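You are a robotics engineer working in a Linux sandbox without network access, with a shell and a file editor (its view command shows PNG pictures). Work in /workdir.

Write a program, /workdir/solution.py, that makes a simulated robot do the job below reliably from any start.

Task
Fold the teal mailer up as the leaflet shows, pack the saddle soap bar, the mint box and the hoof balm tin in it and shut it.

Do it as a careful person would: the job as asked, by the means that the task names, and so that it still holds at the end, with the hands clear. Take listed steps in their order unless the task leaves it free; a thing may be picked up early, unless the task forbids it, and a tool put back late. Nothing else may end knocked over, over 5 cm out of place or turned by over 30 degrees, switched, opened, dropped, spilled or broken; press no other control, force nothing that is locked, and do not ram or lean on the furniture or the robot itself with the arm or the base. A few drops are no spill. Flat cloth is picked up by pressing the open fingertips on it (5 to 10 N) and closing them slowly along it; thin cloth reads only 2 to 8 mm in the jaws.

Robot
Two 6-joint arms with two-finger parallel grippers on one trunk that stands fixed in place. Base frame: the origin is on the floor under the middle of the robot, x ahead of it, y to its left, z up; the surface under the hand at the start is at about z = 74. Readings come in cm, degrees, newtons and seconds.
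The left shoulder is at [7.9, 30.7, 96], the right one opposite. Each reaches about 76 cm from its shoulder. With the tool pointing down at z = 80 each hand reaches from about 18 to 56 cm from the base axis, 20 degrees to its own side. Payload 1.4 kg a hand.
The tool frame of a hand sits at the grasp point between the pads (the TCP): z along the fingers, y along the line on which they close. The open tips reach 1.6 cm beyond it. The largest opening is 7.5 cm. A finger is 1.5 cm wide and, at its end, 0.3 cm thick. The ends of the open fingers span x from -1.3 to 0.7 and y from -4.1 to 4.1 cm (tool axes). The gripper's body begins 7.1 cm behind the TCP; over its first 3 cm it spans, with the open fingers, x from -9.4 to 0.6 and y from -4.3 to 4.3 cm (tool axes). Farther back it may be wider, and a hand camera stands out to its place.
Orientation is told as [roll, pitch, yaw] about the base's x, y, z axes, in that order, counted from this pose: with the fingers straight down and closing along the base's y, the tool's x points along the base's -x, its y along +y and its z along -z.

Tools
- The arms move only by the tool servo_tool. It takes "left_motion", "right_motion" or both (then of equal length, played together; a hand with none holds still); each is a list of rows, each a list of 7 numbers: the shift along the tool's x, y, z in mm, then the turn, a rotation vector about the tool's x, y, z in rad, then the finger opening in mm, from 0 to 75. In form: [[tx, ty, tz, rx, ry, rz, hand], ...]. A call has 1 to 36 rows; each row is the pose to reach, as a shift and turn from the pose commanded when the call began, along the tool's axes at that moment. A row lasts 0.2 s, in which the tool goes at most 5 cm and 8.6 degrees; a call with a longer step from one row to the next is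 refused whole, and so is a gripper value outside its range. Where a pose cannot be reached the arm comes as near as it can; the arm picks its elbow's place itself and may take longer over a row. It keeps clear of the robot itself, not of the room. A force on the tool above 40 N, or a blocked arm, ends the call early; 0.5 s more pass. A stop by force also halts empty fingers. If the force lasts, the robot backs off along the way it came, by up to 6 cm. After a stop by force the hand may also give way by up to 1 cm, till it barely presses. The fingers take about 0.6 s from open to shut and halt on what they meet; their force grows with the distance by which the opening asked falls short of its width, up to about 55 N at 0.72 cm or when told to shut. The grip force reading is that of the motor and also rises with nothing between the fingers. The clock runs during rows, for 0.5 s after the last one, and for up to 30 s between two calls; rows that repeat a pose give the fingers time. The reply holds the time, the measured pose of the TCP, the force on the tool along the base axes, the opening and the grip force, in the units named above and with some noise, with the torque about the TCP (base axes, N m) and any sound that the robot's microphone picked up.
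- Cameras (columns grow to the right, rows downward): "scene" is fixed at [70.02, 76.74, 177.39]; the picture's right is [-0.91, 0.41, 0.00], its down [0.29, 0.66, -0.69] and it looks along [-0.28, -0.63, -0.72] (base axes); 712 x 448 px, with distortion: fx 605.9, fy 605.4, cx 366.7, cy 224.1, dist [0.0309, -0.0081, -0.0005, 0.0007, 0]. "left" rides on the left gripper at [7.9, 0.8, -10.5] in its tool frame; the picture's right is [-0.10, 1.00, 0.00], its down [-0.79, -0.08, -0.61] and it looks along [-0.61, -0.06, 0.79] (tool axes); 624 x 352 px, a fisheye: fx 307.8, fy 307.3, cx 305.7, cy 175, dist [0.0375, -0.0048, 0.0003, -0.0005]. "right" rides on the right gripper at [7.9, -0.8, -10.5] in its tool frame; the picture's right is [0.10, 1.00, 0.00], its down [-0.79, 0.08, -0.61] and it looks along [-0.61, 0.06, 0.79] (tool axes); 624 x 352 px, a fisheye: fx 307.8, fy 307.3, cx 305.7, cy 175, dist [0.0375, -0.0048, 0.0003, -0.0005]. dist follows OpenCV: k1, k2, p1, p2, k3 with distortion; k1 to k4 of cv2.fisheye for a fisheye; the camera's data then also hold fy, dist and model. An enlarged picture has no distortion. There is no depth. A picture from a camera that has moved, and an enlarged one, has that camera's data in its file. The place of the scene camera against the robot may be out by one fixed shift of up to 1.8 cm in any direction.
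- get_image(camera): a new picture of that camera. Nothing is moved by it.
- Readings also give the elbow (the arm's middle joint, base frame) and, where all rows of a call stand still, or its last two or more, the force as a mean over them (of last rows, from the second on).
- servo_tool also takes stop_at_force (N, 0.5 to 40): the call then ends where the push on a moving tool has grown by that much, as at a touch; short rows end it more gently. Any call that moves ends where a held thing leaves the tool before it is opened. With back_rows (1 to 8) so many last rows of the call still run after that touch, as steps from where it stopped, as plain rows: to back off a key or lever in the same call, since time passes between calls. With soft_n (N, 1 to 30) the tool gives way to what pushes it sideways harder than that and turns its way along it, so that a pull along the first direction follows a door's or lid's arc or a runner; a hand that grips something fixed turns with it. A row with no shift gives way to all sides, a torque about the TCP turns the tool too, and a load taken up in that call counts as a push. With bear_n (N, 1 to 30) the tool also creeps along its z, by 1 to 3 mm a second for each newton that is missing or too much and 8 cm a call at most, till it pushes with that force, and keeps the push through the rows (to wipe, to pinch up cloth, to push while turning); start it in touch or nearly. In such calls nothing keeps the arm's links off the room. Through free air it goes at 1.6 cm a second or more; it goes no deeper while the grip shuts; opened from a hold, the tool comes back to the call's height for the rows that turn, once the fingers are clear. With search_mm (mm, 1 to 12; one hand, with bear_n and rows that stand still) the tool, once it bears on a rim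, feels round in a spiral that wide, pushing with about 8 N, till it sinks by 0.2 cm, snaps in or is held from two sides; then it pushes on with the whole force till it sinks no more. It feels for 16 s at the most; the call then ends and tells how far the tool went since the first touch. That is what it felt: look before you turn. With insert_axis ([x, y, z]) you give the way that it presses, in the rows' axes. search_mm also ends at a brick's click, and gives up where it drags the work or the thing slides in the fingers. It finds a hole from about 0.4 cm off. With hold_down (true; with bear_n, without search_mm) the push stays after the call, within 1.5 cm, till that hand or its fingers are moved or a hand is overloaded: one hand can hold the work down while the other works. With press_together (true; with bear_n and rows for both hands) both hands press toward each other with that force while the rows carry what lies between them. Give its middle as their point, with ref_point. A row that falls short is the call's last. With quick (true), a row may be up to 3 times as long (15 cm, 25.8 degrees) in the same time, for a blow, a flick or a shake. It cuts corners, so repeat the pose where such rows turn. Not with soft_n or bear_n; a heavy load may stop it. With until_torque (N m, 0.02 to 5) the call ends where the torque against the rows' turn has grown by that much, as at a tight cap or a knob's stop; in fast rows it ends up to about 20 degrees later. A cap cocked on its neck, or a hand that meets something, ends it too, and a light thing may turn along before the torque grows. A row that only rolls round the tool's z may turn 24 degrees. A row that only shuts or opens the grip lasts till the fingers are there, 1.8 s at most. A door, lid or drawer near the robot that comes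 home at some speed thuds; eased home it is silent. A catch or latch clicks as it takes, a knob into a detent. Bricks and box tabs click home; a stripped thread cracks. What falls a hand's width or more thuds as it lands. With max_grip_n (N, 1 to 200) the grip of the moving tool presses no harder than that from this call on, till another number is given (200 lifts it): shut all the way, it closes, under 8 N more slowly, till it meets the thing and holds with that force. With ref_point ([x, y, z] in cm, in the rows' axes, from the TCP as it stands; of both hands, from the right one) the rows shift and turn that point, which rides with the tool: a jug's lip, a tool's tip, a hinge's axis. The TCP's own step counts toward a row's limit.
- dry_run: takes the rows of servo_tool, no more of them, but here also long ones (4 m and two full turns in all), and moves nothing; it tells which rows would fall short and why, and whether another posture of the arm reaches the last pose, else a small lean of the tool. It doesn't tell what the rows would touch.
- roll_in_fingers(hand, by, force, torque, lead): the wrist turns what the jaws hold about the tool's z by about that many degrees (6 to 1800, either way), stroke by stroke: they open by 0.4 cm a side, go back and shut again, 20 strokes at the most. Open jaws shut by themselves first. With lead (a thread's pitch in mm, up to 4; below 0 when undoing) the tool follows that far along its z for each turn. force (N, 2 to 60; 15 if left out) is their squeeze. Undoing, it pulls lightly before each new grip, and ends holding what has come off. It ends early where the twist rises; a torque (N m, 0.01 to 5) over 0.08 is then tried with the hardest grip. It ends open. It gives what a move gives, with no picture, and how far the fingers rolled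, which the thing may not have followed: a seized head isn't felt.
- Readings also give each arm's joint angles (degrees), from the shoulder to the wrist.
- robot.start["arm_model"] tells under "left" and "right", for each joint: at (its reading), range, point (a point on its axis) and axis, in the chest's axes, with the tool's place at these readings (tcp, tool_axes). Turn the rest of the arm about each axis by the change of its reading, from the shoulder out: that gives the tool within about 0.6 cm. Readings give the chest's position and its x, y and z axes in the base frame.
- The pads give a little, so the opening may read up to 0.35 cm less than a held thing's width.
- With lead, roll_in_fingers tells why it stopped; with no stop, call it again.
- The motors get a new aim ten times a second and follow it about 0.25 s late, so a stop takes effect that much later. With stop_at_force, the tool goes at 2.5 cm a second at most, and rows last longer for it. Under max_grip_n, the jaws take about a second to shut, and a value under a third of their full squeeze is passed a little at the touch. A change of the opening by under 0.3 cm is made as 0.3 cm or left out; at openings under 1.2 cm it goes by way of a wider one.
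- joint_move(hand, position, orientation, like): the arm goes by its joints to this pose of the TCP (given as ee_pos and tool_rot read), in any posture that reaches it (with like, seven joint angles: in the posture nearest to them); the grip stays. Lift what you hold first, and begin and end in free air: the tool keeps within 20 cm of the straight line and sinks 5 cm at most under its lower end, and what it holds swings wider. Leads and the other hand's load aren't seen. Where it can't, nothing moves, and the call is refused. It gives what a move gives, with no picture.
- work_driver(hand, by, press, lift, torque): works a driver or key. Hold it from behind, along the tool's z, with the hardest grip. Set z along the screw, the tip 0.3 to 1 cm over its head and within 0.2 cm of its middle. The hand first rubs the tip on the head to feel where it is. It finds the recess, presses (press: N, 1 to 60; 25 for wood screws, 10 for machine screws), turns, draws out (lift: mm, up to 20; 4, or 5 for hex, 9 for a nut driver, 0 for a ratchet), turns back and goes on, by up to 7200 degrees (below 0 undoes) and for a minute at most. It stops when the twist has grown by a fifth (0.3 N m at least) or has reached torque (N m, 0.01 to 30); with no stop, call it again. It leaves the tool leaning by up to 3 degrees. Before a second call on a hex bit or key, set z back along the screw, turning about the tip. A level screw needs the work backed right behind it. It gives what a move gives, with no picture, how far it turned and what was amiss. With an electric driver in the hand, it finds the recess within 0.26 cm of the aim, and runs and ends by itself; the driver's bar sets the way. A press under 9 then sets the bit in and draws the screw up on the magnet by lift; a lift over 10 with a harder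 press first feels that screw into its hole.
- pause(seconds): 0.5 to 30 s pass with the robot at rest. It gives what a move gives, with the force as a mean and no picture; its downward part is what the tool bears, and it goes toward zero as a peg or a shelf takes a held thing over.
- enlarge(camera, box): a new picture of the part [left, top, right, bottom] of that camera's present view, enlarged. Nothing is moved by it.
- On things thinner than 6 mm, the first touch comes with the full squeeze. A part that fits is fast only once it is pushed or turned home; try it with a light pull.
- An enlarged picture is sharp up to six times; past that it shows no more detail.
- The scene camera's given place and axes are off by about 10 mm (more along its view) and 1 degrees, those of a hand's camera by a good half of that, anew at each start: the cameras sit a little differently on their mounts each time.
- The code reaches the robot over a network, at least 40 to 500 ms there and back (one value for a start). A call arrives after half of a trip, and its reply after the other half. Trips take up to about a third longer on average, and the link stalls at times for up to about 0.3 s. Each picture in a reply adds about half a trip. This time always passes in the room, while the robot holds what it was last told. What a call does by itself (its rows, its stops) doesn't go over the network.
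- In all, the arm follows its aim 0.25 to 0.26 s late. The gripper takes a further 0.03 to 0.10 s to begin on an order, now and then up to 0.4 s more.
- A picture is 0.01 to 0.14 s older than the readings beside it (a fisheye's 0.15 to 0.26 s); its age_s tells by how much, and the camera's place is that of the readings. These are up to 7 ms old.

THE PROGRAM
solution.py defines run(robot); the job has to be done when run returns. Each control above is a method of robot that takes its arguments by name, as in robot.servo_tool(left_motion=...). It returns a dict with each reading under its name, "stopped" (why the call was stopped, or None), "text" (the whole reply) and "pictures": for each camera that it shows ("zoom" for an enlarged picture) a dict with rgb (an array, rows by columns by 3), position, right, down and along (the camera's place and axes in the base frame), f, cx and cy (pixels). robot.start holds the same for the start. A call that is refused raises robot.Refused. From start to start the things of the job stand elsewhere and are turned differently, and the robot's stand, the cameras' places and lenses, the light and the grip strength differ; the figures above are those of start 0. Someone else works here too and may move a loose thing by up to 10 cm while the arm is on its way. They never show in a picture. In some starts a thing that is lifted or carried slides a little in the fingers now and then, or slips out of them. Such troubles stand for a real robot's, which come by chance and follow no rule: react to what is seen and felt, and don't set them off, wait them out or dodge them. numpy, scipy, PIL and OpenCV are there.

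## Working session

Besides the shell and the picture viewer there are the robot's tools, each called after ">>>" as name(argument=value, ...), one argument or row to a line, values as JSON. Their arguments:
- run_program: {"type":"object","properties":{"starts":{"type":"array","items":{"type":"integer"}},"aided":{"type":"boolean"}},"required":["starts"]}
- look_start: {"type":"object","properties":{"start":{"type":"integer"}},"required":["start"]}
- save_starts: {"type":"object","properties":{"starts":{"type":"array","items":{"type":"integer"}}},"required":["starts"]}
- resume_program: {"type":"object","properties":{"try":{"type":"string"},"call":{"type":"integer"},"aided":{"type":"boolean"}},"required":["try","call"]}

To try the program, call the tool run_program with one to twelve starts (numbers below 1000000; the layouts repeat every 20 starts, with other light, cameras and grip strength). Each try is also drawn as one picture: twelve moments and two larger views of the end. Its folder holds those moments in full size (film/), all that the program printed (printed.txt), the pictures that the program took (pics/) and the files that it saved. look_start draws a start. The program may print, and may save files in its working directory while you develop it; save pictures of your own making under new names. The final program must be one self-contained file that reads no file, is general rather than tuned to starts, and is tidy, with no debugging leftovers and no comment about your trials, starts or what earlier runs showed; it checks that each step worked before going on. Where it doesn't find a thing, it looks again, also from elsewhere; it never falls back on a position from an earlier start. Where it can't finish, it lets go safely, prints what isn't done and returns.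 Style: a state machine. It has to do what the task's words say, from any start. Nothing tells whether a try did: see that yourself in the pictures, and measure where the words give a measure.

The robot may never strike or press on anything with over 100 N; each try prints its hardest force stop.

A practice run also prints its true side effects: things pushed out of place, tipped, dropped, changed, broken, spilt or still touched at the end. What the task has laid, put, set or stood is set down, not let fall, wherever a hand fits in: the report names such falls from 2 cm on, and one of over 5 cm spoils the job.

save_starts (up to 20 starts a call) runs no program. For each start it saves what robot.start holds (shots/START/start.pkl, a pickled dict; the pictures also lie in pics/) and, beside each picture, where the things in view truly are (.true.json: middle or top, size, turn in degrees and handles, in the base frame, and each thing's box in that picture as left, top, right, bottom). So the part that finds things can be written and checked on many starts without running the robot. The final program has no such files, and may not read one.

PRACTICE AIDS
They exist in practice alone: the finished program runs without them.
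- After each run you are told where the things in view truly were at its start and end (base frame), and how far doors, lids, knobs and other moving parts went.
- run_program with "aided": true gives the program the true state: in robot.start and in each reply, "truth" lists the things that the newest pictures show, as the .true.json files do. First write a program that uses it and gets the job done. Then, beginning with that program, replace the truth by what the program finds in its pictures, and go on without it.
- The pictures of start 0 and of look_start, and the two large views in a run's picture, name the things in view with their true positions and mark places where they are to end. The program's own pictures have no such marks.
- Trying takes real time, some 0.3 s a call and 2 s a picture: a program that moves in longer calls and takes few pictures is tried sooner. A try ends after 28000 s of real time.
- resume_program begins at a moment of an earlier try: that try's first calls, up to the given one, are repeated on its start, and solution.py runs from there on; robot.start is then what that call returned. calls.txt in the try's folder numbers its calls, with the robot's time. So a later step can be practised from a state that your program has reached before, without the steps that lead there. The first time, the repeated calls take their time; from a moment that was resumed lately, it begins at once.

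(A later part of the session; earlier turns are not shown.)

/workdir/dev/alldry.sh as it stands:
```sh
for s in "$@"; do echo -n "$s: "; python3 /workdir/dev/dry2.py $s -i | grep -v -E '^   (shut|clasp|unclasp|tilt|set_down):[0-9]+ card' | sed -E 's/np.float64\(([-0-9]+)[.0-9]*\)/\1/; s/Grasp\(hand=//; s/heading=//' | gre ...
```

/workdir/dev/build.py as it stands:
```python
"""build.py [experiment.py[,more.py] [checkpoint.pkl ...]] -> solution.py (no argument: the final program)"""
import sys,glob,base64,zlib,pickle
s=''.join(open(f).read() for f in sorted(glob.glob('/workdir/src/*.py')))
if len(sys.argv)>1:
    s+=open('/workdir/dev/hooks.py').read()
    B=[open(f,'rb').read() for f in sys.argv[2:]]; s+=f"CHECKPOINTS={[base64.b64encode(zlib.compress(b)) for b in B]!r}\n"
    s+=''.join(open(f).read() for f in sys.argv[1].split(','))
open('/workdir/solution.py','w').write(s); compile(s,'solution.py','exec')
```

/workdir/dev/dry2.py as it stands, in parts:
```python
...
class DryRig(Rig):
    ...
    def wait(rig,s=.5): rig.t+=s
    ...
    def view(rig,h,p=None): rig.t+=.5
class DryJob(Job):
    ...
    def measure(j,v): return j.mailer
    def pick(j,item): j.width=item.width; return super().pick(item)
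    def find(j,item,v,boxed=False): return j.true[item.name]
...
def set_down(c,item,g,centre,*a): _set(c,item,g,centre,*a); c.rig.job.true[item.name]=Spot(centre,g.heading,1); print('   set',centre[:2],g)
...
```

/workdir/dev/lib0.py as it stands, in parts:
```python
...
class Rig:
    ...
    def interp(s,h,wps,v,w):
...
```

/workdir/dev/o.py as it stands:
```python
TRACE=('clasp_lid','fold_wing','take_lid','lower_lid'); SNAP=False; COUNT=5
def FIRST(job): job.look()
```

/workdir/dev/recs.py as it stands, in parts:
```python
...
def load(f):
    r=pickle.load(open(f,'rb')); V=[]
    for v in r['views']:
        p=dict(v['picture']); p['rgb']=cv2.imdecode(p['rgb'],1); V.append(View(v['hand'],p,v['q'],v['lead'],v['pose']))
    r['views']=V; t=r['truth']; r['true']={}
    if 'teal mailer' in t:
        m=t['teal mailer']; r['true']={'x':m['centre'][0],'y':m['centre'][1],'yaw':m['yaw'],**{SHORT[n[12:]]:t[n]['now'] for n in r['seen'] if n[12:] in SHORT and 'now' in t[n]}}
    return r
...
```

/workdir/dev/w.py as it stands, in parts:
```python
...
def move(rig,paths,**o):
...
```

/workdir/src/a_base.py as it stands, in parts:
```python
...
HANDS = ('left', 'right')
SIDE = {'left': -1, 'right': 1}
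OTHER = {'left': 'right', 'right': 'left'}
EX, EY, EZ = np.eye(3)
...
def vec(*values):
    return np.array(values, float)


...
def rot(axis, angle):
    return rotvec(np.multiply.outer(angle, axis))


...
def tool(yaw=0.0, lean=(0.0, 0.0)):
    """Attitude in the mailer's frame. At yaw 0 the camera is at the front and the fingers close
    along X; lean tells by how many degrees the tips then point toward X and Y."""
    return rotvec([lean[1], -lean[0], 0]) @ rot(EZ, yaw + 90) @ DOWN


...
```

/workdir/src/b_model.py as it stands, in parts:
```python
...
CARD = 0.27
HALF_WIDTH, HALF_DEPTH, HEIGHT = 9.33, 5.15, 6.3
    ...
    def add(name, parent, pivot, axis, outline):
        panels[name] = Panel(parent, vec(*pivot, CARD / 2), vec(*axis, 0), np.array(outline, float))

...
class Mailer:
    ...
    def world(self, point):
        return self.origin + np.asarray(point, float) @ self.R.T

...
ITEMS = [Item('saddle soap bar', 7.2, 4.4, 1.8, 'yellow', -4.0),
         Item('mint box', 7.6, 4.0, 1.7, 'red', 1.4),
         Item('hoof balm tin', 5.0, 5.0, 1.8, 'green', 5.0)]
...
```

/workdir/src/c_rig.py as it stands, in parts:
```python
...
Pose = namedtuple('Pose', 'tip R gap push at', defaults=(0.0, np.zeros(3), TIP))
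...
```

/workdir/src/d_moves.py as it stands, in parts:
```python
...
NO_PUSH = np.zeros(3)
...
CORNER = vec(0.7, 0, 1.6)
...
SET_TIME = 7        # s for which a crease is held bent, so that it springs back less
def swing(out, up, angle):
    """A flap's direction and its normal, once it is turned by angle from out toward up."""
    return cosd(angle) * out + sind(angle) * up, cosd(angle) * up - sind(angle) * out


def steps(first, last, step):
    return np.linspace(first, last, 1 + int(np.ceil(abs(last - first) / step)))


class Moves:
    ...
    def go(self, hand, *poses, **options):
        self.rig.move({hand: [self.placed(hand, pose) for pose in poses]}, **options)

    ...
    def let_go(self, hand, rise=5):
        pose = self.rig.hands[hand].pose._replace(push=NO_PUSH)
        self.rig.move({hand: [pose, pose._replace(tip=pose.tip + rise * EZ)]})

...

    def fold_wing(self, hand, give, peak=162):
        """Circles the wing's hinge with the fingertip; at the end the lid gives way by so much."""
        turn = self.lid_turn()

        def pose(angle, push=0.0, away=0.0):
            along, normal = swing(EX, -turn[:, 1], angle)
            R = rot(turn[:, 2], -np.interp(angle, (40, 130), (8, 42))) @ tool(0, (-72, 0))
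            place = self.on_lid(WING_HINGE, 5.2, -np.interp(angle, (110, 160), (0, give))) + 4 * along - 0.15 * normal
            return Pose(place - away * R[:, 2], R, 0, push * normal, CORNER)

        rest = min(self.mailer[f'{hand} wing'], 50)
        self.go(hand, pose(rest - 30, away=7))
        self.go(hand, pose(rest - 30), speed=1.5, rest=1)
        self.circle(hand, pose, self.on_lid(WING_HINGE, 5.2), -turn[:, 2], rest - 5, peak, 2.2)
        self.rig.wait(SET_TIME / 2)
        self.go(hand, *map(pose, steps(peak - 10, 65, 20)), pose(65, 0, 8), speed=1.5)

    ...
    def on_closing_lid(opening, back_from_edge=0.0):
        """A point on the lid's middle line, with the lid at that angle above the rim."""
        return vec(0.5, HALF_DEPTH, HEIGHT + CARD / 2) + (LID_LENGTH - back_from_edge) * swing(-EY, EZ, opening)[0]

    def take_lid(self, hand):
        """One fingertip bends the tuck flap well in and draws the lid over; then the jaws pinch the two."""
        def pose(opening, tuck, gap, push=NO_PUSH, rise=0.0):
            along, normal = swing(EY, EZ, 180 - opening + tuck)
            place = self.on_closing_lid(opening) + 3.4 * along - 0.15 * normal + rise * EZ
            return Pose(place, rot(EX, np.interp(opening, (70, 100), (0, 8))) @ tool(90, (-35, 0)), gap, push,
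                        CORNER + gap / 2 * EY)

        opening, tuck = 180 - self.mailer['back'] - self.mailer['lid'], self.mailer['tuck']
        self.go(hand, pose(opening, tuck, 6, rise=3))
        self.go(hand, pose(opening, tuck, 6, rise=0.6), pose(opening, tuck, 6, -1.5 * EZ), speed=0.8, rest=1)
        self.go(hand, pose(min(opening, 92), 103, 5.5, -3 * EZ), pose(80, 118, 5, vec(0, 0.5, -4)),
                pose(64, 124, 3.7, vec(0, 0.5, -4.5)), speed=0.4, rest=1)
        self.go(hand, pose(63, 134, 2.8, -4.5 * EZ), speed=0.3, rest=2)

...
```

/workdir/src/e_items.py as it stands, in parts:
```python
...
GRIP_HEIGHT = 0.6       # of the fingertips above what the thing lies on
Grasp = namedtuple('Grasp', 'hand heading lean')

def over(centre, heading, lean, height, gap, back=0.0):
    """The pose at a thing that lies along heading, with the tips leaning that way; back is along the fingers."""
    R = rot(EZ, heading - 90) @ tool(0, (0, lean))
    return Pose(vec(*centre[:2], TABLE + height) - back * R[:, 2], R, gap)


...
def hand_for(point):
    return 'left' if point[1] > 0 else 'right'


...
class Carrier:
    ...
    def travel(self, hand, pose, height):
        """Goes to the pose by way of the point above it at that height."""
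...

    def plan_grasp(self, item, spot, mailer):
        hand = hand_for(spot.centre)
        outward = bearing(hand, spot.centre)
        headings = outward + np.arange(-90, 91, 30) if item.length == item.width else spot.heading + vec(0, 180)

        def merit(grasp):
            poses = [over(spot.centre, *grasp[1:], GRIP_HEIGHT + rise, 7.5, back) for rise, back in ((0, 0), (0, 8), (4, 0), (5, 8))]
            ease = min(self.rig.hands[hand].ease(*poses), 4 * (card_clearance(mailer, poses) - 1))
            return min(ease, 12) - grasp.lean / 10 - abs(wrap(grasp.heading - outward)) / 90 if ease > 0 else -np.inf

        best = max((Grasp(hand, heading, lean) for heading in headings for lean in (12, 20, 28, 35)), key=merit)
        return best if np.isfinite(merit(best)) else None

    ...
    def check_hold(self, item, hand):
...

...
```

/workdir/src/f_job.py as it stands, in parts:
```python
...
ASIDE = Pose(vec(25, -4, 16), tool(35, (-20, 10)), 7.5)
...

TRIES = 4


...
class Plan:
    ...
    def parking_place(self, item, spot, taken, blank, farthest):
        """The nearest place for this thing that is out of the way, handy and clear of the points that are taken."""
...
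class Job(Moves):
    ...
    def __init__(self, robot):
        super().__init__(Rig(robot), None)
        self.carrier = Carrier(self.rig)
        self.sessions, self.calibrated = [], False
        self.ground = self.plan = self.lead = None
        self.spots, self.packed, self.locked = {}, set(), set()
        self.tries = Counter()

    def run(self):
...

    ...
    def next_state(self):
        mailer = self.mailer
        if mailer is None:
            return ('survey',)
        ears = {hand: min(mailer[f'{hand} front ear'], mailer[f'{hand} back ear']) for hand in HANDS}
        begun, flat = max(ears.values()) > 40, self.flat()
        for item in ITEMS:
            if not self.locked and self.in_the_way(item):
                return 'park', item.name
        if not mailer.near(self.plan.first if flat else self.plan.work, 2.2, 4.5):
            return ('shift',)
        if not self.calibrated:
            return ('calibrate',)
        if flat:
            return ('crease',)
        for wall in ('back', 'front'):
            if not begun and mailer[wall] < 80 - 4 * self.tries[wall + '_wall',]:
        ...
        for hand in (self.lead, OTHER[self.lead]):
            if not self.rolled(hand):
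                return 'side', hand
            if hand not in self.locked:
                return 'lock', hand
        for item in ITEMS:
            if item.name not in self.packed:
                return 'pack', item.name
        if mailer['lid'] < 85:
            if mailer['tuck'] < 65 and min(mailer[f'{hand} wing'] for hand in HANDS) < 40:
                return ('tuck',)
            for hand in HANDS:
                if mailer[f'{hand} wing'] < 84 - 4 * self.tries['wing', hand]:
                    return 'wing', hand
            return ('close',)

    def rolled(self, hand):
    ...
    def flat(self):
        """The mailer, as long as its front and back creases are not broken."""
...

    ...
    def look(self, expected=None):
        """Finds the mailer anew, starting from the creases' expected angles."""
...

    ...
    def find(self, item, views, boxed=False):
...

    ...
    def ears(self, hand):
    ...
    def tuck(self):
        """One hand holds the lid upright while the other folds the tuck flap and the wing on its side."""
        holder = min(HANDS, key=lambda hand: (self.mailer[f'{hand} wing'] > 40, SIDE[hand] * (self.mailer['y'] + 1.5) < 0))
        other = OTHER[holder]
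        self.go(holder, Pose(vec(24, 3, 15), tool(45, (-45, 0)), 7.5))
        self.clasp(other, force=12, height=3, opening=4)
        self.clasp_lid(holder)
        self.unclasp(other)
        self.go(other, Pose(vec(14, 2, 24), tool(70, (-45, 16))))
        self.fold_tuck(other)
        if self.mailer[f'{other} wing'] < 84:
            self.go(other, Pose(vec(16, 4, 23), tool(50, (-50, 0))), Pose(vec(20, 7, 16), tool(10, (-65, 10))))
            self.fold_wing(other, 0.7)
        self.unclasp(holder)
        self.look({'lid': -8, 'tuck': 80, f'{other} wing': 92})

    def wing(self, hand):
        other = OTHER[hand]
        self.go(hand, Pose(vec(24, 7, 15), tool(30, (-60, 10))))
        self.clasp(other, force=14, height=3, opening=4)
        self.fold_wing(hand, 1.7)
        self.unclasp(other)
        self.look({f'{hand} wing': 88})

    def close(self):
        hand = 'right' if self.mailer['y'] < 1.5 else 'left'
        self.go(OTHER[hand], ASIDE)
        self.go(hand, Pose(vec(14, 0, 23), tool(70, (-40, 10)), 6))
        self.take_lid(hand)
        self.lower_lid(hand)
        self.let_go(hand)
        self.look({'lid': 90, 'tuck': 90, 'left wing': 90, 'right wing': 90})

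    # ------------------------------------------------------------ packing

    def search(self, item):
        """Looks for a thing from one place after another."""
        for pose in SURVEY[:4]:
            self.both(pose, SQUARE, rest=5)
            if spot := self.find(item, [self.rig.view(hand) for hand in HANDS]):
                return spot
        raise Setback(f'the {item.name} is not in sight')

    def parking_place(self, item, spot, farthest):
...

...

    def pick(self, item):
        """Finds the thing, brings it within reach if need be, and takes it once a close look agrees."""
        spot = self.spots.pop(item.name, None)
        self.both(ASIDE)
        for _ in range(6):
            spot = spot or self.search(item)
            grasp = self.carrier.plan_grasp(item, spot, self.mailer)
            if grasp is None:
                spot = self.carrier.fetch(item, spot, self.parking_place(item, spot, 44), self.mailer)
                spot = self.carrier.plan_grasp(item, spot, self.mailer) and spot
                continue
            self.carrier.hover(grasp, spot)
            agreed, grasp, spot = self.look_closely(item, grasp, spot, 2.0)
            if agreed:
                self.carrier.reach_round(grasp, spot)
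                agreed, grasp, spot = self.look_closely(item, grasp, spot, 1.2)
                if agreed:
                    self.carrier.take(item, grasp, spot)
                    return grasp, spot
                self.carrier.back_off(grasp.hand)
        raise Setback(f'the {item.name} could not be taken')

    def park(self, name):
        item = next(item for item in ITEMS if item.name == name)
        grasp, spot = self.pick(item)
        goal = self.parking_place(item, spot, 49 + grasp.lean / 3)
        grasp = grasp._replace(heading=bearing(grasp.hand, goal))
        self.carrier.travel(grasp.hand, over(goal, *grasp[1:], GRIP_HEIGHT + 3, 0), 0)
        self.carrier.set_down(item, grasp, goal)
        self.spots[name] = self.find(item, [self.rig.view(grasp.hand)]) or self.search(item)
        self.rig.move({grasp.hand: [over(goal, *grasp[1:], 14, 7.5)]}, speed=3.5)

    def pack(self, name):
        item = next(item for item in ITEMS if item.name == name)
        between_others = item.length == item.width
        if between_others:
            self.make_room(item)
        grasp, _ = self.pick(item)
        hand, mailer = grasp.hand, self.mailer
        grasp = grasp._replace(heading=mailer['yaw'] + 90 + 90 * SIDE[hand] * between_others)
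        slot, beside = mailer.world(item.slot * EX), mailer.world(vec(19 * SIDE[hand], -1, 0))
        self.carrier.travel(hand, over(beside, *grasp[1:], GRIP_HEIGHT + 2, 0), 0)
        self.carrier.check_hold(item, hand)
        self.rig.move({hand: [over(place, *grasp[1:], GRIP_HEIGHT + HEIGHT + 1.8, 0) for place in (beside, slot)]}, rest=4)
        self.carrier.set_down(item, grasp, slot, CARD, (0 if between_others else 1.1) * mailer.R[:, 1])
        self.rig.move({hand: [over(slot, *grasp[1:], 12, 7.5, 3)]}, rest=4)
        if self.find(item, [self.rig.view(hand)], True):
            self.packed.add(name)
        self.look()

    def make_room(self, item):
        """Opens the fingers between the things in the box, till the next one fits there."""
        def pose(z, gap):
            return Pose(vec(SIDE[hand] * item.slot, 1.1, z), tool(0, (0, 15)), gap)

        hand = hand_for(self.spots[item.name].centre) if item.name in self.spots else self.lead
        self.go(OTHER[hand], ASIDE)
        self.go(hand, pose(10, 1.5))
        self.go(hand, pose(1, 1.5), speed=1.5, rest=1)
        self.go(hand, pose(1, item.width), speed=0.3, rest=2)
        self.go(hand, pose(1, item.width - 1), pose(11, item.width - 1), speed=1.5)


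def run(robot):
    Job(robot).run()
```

View /workdir/view/a.png

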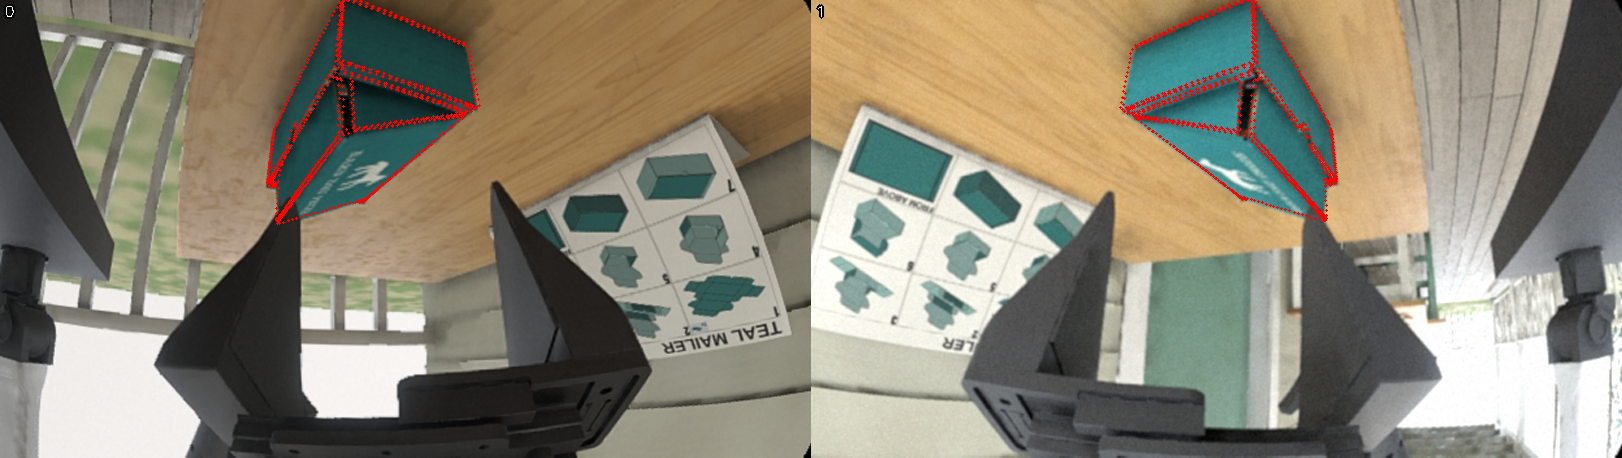

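```bash
cd /workdir; export OMP_NUM_THREADS=1; python3 - <<'E'
def rep(a,b):
    global s
    assert s.count(a)==1,(s.count(a),a); s=s.replace(a,b)
p='src/d_moves.py'; s=open(p).read()
rep("def fold_wing(self, hand, give, peak=162):","def fold_wing(self, hand, give, peak):")
i=s.index("    def take_lid(")
s=s[:i]+'''    def opening(self):
        """The lid's angle above the rim."""
        return 180 - self.mailer['back'] - self.mailer['lid']

    def take_lid(self, hand):
        """One fingertip bends the tuck flap well in and draws the lid over; then the jaws pinch the two."""
        def pose(opening, tuck, gap, push=NO_PUSH, rise=0.0):
            opening = min(opening, self.opening())
            along, normal = swing(EY, EZ, 180 - opening + tuck)
            place = self.on_closing_lid(opening) + 3.4 * along - 0.15 * normal + rise * EZ
            R = rot(EX, np.interp(opening, (35, 60, 70, 100), (25, 0, 0, 8))) @ tool(90, (-35, 0))
            return Pose(place, R, gap, push, CORNER + gap / 2 * EY)

        tuck = self.mailer['tuck']
        self.go(hand, pose(180, tuck, 6, rise=3))
        self.go(hand, pose(180, tuck, 6, rise=0.6), pose(180, tuck, 6, -1.5 * EZ), speed=0.8, rest=1)
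        self.go(hand, pose(92, 103, 5.5, -3 * EZ), pose(80, 118, 5, vec(0, 0.5, -4)),
                pose(64, 124, 3.7, vec(0, 0.5, -4.5)), speed=0.4, rest=1)
        self.go(hand, pose(63, 134, 2.8, -4.5 * EZ), speed=0.3, rest=2)

    def pressing_lid(self, opening, force, lean=-8, gap=5):
        """The rear finger on the lid."""
        place = self.on_closing_lid(opening, 3.3) + 0.15 * EZ
        return Pose(place, rot(EX, lean) @ tool(90, (-35, 0)), gap, -force * EZ, CORNER - gap / 2 * EY)

    def lower_lid(self, hand):
        """Carries the pinched tuck flap in behind the front wall, and leaves the lid under the rear finger."""
        def pinch(opening):
            R = rot(EX, 65 - opening) @ tool(90, (-35, 0))
            place = self.on_closing_lid(opening) + 3.15 * swing(EY, EZ, -opening - 23)[0]
            return Pose(place, R, 2.8, -4.5 * EZ, CORNER)

        self.go(hand, *map(pinch, steps(min(self.opening(), 60), 24, 6)), speed=0.4, turn=2.5, rest=1)
        self.go(hand, self.pressing_lid(23, 4, 36, 3.4), self.pressing_lid(21, 4, 15, 4.5), self.pressing_lid(17, 4),
                speed=0.5, turn=4)

    def press_lid(self, hand, force):
        self.go(hand, self.pressing_lid(8, 5), self.pressing_lid(0, 8), self.pressing_lid(0, force), speed=0.4)
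        self.rig.wait(SET_TIME)
        self.let_go(hand)
'''
open(p,'w').write(s)

p='src/f_job.py'; s=open(p).read()
rep('''        begun, flat = max(ears.values()) > 40, self.flat()
''','''        begun, flat = max(ears.values()) > 40, self.flat()
        if len(self.packed) == len(ITEMS) and self.opening() < 60:
            return None if self.opening() < 4 else ('press',) if self.opening() < 31 else ('close',)
''')
rep('''        if mailer['lid'] < 85:
            if mailer['tuck'] < 65 and min(mailer[f'{hand} wing'] for hand in HANDS) < 40:
                return ('tuck',)
            for hand in HANDS:
                if mailer[f'{hand} wing'] < 84 - 4 * self.tries['wing', hand]:
                    return 'wing', hand
            return ('close',)
''','''        if mailer['tuck'] < 65 and min(mailer[f'{hand} wing'] for hand in HANDS) < 40:
            return ('tuck',)
        for hand in HANDS:
            if mailer[f'{hand} wing'] < 84 - 2 * self.tries['wing', hand]:
                return 'wing', hand
        return ('close',)
''')
rep("self.fold_wing(other, 0.7)","self.fold_wing(other, 0.7, 155)")
rep("self.fold_wing(hand, 1.7)","self.fold_wing(hand, 1.9, 162 + 3 * self.tries['wing', hand])")
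i=s.index("    def close(self"); j=s.index("    # ------------------------------------------------------------ packing")
s=s[:i]+'''    def over_lid(self):
        """Brings the nearer hand over the lid and the other one aside."""
        hand = 'right' if self.mailer['y'] < 1.5 else 'left'
        self.go(OTHER[hand], ASIDE)
        self.go(hand, Pose(vec(14, 0, 23), tool(70, (-40, 10)), 6))
        return hand

    def close(self):
        hand = self.over_lid()
        self.take_lid(hand)
        self.lower_lid(hand)
        self.press_lid(hand, 12)
        self.look(SHUT)

    def press(self):
        hand = self.over_lid()
        self.go(hand, self.pressing_lid(self.opening() + 25, 0))
        self.go(hand, self.pressing_lid(self.opening(), 2), speed=0.8)
        self.press_lid(hand, 12 + 3 * self.tries['press',])
        self.look(SHUT)

'''+s[j:]
rep("TRIES = 4\n","SHUT = {'lid': 90, 'tuck': 90, 'left wing': 90, 'right wing': 90}\nTRIES = 4\n")
i=s.index("    def pack(self"); j=s.index("def run(robot)")
s=s[:i]+'''    def pack(self, name):
        """The boxes go in side by side against the back wall, and the tin beside them, on the side that it comes from."""
        item = next(item for item in ITEMS if item.name == name)
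        tin = item.length == item.width
        if not self.tin_hand:
            self.tin_hand = hand_for((self.spots.get(ITEMS[-1].name) or self.search(ITEMS[-1])).centre)
        side = SIDE[self.tin_hand]
        if tin:
            self.make_room(self.tin_hand)
        grasp, _ = self.pick(item, self.tin_hand if tin else None)
        hand, mailer = grasp.hand, self.mailer
        grasp = grasp._replace(heading=mailer['yaw'] + 90 + 90 * side * tin)
        slot, beside = mailer.world(side * item.slot * EX), mailer.world(vec(19 * SIDE[hand], -1, 0))
        self.carrier.travel(hand, over(beside, *grasp[1:], GRIP_HEIGHT + 2, 0), 0)
        self.carrier.check_hold(item, hand)
        grasp = grasp._replace(lean=min(grasp.lean, 12) if tin else grasp.lean)
        self.rig.move({hand: [over(place, *grasp[1:], GRIP_HEIGHT + HEIGHT + 1.8, 0) for place in (beside, slot)]}, rest=4)
        self.carrier.set_down(item, grasp, slot, CARD, mailer.R @ (-0.8 * side * EX if tin else 1.1 * EY))
        self.rig.move({hand: [over(slot, *grasp[1:], 12, 7.5, 3)]}, rest=4)
        if self.find(item, [self.rig.view(hand)], True):
            self.packed.add(name)
        self.look()

    def make_room(self, hand):
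        """Opens the fingers between the side wall and the boxes, which slides these together and away from it."""
        def pose(z, inner, outer):
            return Pose(vec((inner + outer) / 2, 1.1, z), tool(0, (0, 15)), outer - inner)

        self.go(OTHER[hand], ASIDE)
        self.go(hand, pose(10, 4.9, 6.1))
        self.go(hand, pose(1, 4.9, 6.1), speed=1.5, rest=1)
        self.go(hand, pose(1, 2.2, 7), speed=0.3, rest=2)
        self.go(hand, pose(1, 3, 6.6), pose(11, 3, 6.6), speed=1.5)


'''+s[j:]
rep("    def pick(self, item):","    def pick(self, item, hand=None):")
rep("            grasp = self.carrier.plan_grasp(item, spot, self.mailer)\n","            grasp = self.carrier.plan_grasp(item, spot, self.mailer, hand)\n")
rep("spot = self.carrier.plan_grasp(item, spot, self.mailer) and spot","spot = self.carrier.plan_grasp(item, spot, self.mailer, hand) and spot")
rep("self.ground = self.plan = self.lead = None","self.ground = self.plan = self.lead = self.tin_hand = None")
open(p,'w').write(s)
p='src/e_items.py'; s=open(p).read()
rep('''    def plan_grasp(self, item, spot, mailer):
        hand = hand_for(spot.centre)
''','''    def plan_grasp(self, item, spot, mailer, hand=None):
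        hand = hand or hand_for(spot.centre)
''')
open(p,'w').write(s)
E
sed -i 's/def pick(j,item): j.width=item.width; return super().pick(item)/def pick(j,item,*a): j.width=item.width; return super().pick(item,*a)/' dev/dry2.py; python3 dev/dry2.py 7 | sed -n '/pack saddle/,$p'; python3 - <<'E'
import json,glob
for s in range(20):
    T={}
    for f in glob.glob(f'/workdir/shots/{s}/pics/*.true.json'):
        d=json.load(open(f)); T.update({t['name']:t for t in (d if isinstance(d,list) else d.get('things',d))})
    print(s,[(n.split()[-2][:4],*[round(x) for x in T[n]['centre'][:2]],round(T[n]['yaw'])) for n in ('teal mailer','saddle soap bar','mint box','hoof balm tin') if n in T])
E
```

```text
t536 pack saddle soap bar
   set_down:1372 card 0.2@0/4 lfinger/left inner
   set_down:1373 card 0.3@0/10 lfinger/left inner
   set [38.3  3. ] Grasp(hand='left', heading=0.0, lean=35)
t576 pack mint box
   set_down:1369 card 0.3@10/14 lfinger/lid
   set_down:1372 card 0.3@0/4 lfinger/lid
   set [38.3 -2.4] Grasp(hand='left', heading=0.0, lean=12)
t620 pack hoof balm tin
   make_room:1869 card -0.0@6/9 rfinger/right top
   make_room:1870 card 0.4@0/8 rfinger/right top
   set [38.3 -6. ] Grasp(hand='right', heading=90.0, lean=12)
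t674 tuck
   shut:877 card 0.1@0/4 lfinger/front
   clasp:901 card 0.1@0/6 lfinger/front
   unclasp:914 card 0.1@0/14 lfinger/front
   unclasp:914 card 0.2@0/10 rfinger/right wing
t766 wing right
   shut:877 card 0.1@0/4 lfinger/front
   clasp:901 card 0.1@0/7 lfinger/front
   fold_wing:1227 card -0.0@0/17 rfinger/right wing
   unclasp:914 card 0.1@0/15 lfinger/front
t810 close
   lower_lid:1266 card -0.1@0/21 rfinger/tuck
   press_lid:1271 card -0.0@4/8 rbody/tuck
   let_go:918 card 0.0@0/7 rbody/tuck
time 850
0 [('teal', 23, -10, -127), ('soap', 63, 9, -147), ('mint', 42, 12, 122), ('balm', 26, -44, 56)]
1 [('teal', 22, -4, -105), ('soap', 38, 22, -6), ('mint', 20, 26, -141), ('balm', 37, -33, 38)]
2 [('teal', 34, 9, -88), ('soap', 41, 51, 147), ('mint', 49, 35, 125), ('balm', 43, -19, -44)]
3 [('teal', 25, 0, -106), ('soap', 55, 32, -75), ('mint', 48, 20, 176), ('balm', 27, -42, -137)]
4 [('teal', 28, 2, -127), ('soap', 53, 23, -68), ('mint', 24, 25, -44), ('balm', 42, -36, -6)]
5 [('teal', 28, 13, -108), ('soap', 25, 42, 120), ('mint', 46, 44, 177), ('balm', 39, -13, -73)]
6 [('teal', 37, 12, -78), ('soap', 51, 35, -104), ('mint', 45, 51, -71), ('balm', 58, -6, -14)]
7 [('teal', 38, -1, -90), ('soap', 65, 21, -48), ('mint', 52, 30, 78), ('balm', 36, -52, 162)]
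8 [('teal', 35, -7, -123), ('soap', 54, 21, -51), ('mint', 30, 14, 143), ('balm', 47, -35, -69)]
9 [('teal', 39, -3, -107), ('soap', 60, 23, -99), ('mint', 34, 27, 114), ('balm', 33, -38, -66)]
10 [('teal', 37, 0, -128), ('soap', 49, 30, 56), ('mint', 60, 27, 177), ('balm', 61, -22, 68)]
11 [('teal', 31, 6, -56), ('soap', 34, 31, 131), ('mint', 54, 30, 165), ('balm', 42, -28, -82)]
12 [('teal', 38, -13, -62), ('soap', 57, 19, -99), ('mint', 30, 22, -146), ('balm', 38, -44, 70)]
13 [('teal', 46, -6, -85), ('soap', 61, 27, 45), ('mint', 44, 30, -121), ('balm', 54, -38, 53)]
14 [('teal', 26, 12, -61), ('soap', 40, 39, 44), ('mint', 56, 42, -89), ('balm', 21, -25, -38)]
15 [('teal', 41, -5, -107), ('soap', 51, 28, -77), ('mint', 31, 32, -25), ('balm', 60, -30, 177)]
16 [('teal', 30, 11, -124), ('soap', 51, 24, 101), ('mint', 42, 37, -127), ('balm', 41, -32, 4)]
17 [('teal', 41, 3, -95), ('soap', 66, 25, -105), ('mint', 42, 35, 145), ('balm', 41, -30, -155)]
18 [('teal', 34, -5, -107), ('soap', 42, 40, -2), ('mint', 48, 28, 167), ('balm', 43, -28, 173)]
19 [('teal', 31, -5, -55), ('soap', 45, 19, 72), ('mint', 59, 33, 110), ('balm', 45, -37, 26)]
```

```bash
cd /workdir; export OMP_NUM_THREADS=1; python3 - <<'E'
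def rep(a,b):
    global s
    assert s.count(a)==1,(s.count(a),a); s=s.replace(a,b)
p='src/f_job.py'; s=open(p).read()
rep("        grasp = grasp._replace(lean=min(grasp.lean, 12) if tin else grasp.lean)\n","")
rep("    def pick(self, item, hand=None):","    def pick(self, item, leans=LEANS):")
rep("grasp = self.carrier.plan_grasp(item, spot, self.mailer, hand)\n","grasp = self.carrier.plan_grasp(item, spot, self.mailer, leans)\n")
rep("self.carrier.plan_grasp(item, spot, self.mailer, hand) and spot","self.carrier.plan_grasp(item, spot, self.mailer, leans) and spot")
rep('''        if not self.tin_hand:
            self.tin_hand = hand_for((self.spots.get(ITEMS[-1].name) or self.search(ITEMS[-1])).centre)
        side = SIDE[self.tin_hand]
        if tin:
            self.make_room(self.tin_hand)
        grasp, _ = self.pick(item, self.tin_hand if tin else None)
''','''        if not self.tin_hand:
            self.tin_hand = hand_for((self.spots.get(ITEMS[-1].name) or self.search(ITEMS[-1])).centre)
        side = SIDE[self.tin_hand]
        if tin:
            self.make_room(self.tin_hand)
        grasp, _ = self.pick(item, LEANS[:2] if tin else LEANS)
''')
rep("goal = self.parking_place(item, spot, 49 + grasp.lean / 3)","goal = self.parking_place(item, spot, 49 + min(grasp.lean, 15) / 3)")
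open(p,'w').write(s)
p='src/e_items.py'; s=open(p).read()
rep('''    def plan_grasp(self, item, spot, mailer, hand=None):
        hand = hand or hand_for(spot.centre)
''','''    def plan_grasp(self, item, spot, mailer, leans):
        hand = hand_for(spot.centre)
''')
rep("for lean in (12, 20, 28, 35))","for lean in leans)")
rep("Grasp = namedtuple","LEANS = (12, 20, 28, 35)\nGrasp = namedtuple")
open(p,'w').write(s)
E
time bash dev/alldry.sh 0 1 5 6 10 13 14 15 17 2>&1 | cut -c1-400; echo > dev/o.py; python3 dev/build.py dev/w.py,dev/o.py
```

```text
0: [[38.5, 0.0, -90], [37.5, 6.0, -90]] left| fetched [62.7 8.7] [55.51 18.31]| set [54. 29.] 'left', -1, lean=20)| set [52. 27.] 'left', -3, lean=12)| drag:946 reach 2.5@7/8 r [ 18. 60. 38. 70. 69. -60.]| make_room:1869 card -0.0@6/9 rfinger/right top| make_room:1870 card 0.4@0/8 rfinger/right top|time 333|

1: [[29.5, 0.0, -90], [36.5, 0.0, -90]] right| set [50. 27.] 'left', -3, lean=12)| set [ 39. -37.] 'right', -11, lean=12)| fetched [20.4 25.9] [30.55 32.3 ]| make_room:1869 card -0.0@6/9 rfinger/right top| make_room:1870 card 0.4@0/8 rfinger/right top|time 321|

5: [[33.5, 0.0, -90], [38.5, 0.0, -90]] right| set [ 51. -29.] 'right', 1, lean=12)| make_room:1869 card -0.0@6/9 rfinger/right top| make_room:1870 card 0.4@0/8 rfinger/right top|time 288|

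6: [[38.5, 0.0, -90], [38.5, 0.0, -90]] right| set [ 51. -29.] 'right', 1, lean=35)| make_room:1869 card -0.0@6/9 rfinger/right top| make_room:1870 card 0.4@0/8 rfinger/right top|time 274|

10: [[38.5, 0.0, -90], [38.5, 0.0, -90]] right| set [46. 37.] 'left', 9, lean=12)| set [ 57. -29.] 'right', 1, lean=28)| make_room:1869 card -0.0@6/9 rfinger/right top| make_room:1870 card 0.4@0/8 rfinger/right top|time 293|

13: [[38.5, 0.0, -90], [38.5, 0.0, -90]] right| set [45. 37.] 'left', 10, lean=12)| fetched [61.1 27.3] [53.51 36.59]| make_room:1869 card -0.0@6/9 rfinger/right top| make_room:1870 card 0.4@0/8 rfinger/right top|time 280|

14: [[33.5, 0.0, -90], [38.5, 0.0, -90]] right| fetched [56. 42.5] [49. 39.]| make_room:1869 card -0.0@6/9 rfinger/right top| make_room:1870 card 0.4@0/8 rfinger/right top| fetched [ 21.3 -24.8] [ 30.99 -31.88]|time 287|

15: [[38.5, 0.0, -90], [38.5, 0.0, -90]] right| set [38. 37.] 'left', 12, lean=12)| make_room:1869 card -0.0@6/9 rfinger/right top| make_room:1870 card 0.4@0/8 rfinger/right top|time 266|

17: [[38.5, 0.0, -90], [38.5, 0.0, -90]] right| set [44. 37.] 'left', 10, lean=12)| set [ 45. -37.] 'right', -10, lean=12)| fetched [66.3 24.6] [57.83 33.1 ]| make_room:1869 card -0.0@6/9 rfinger/right top| make_room:1870 card 0.4@0/8 rfinger/right top|time 307|

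real	0m54.057s
user	0m52.547s
sys	0m0.774s
```

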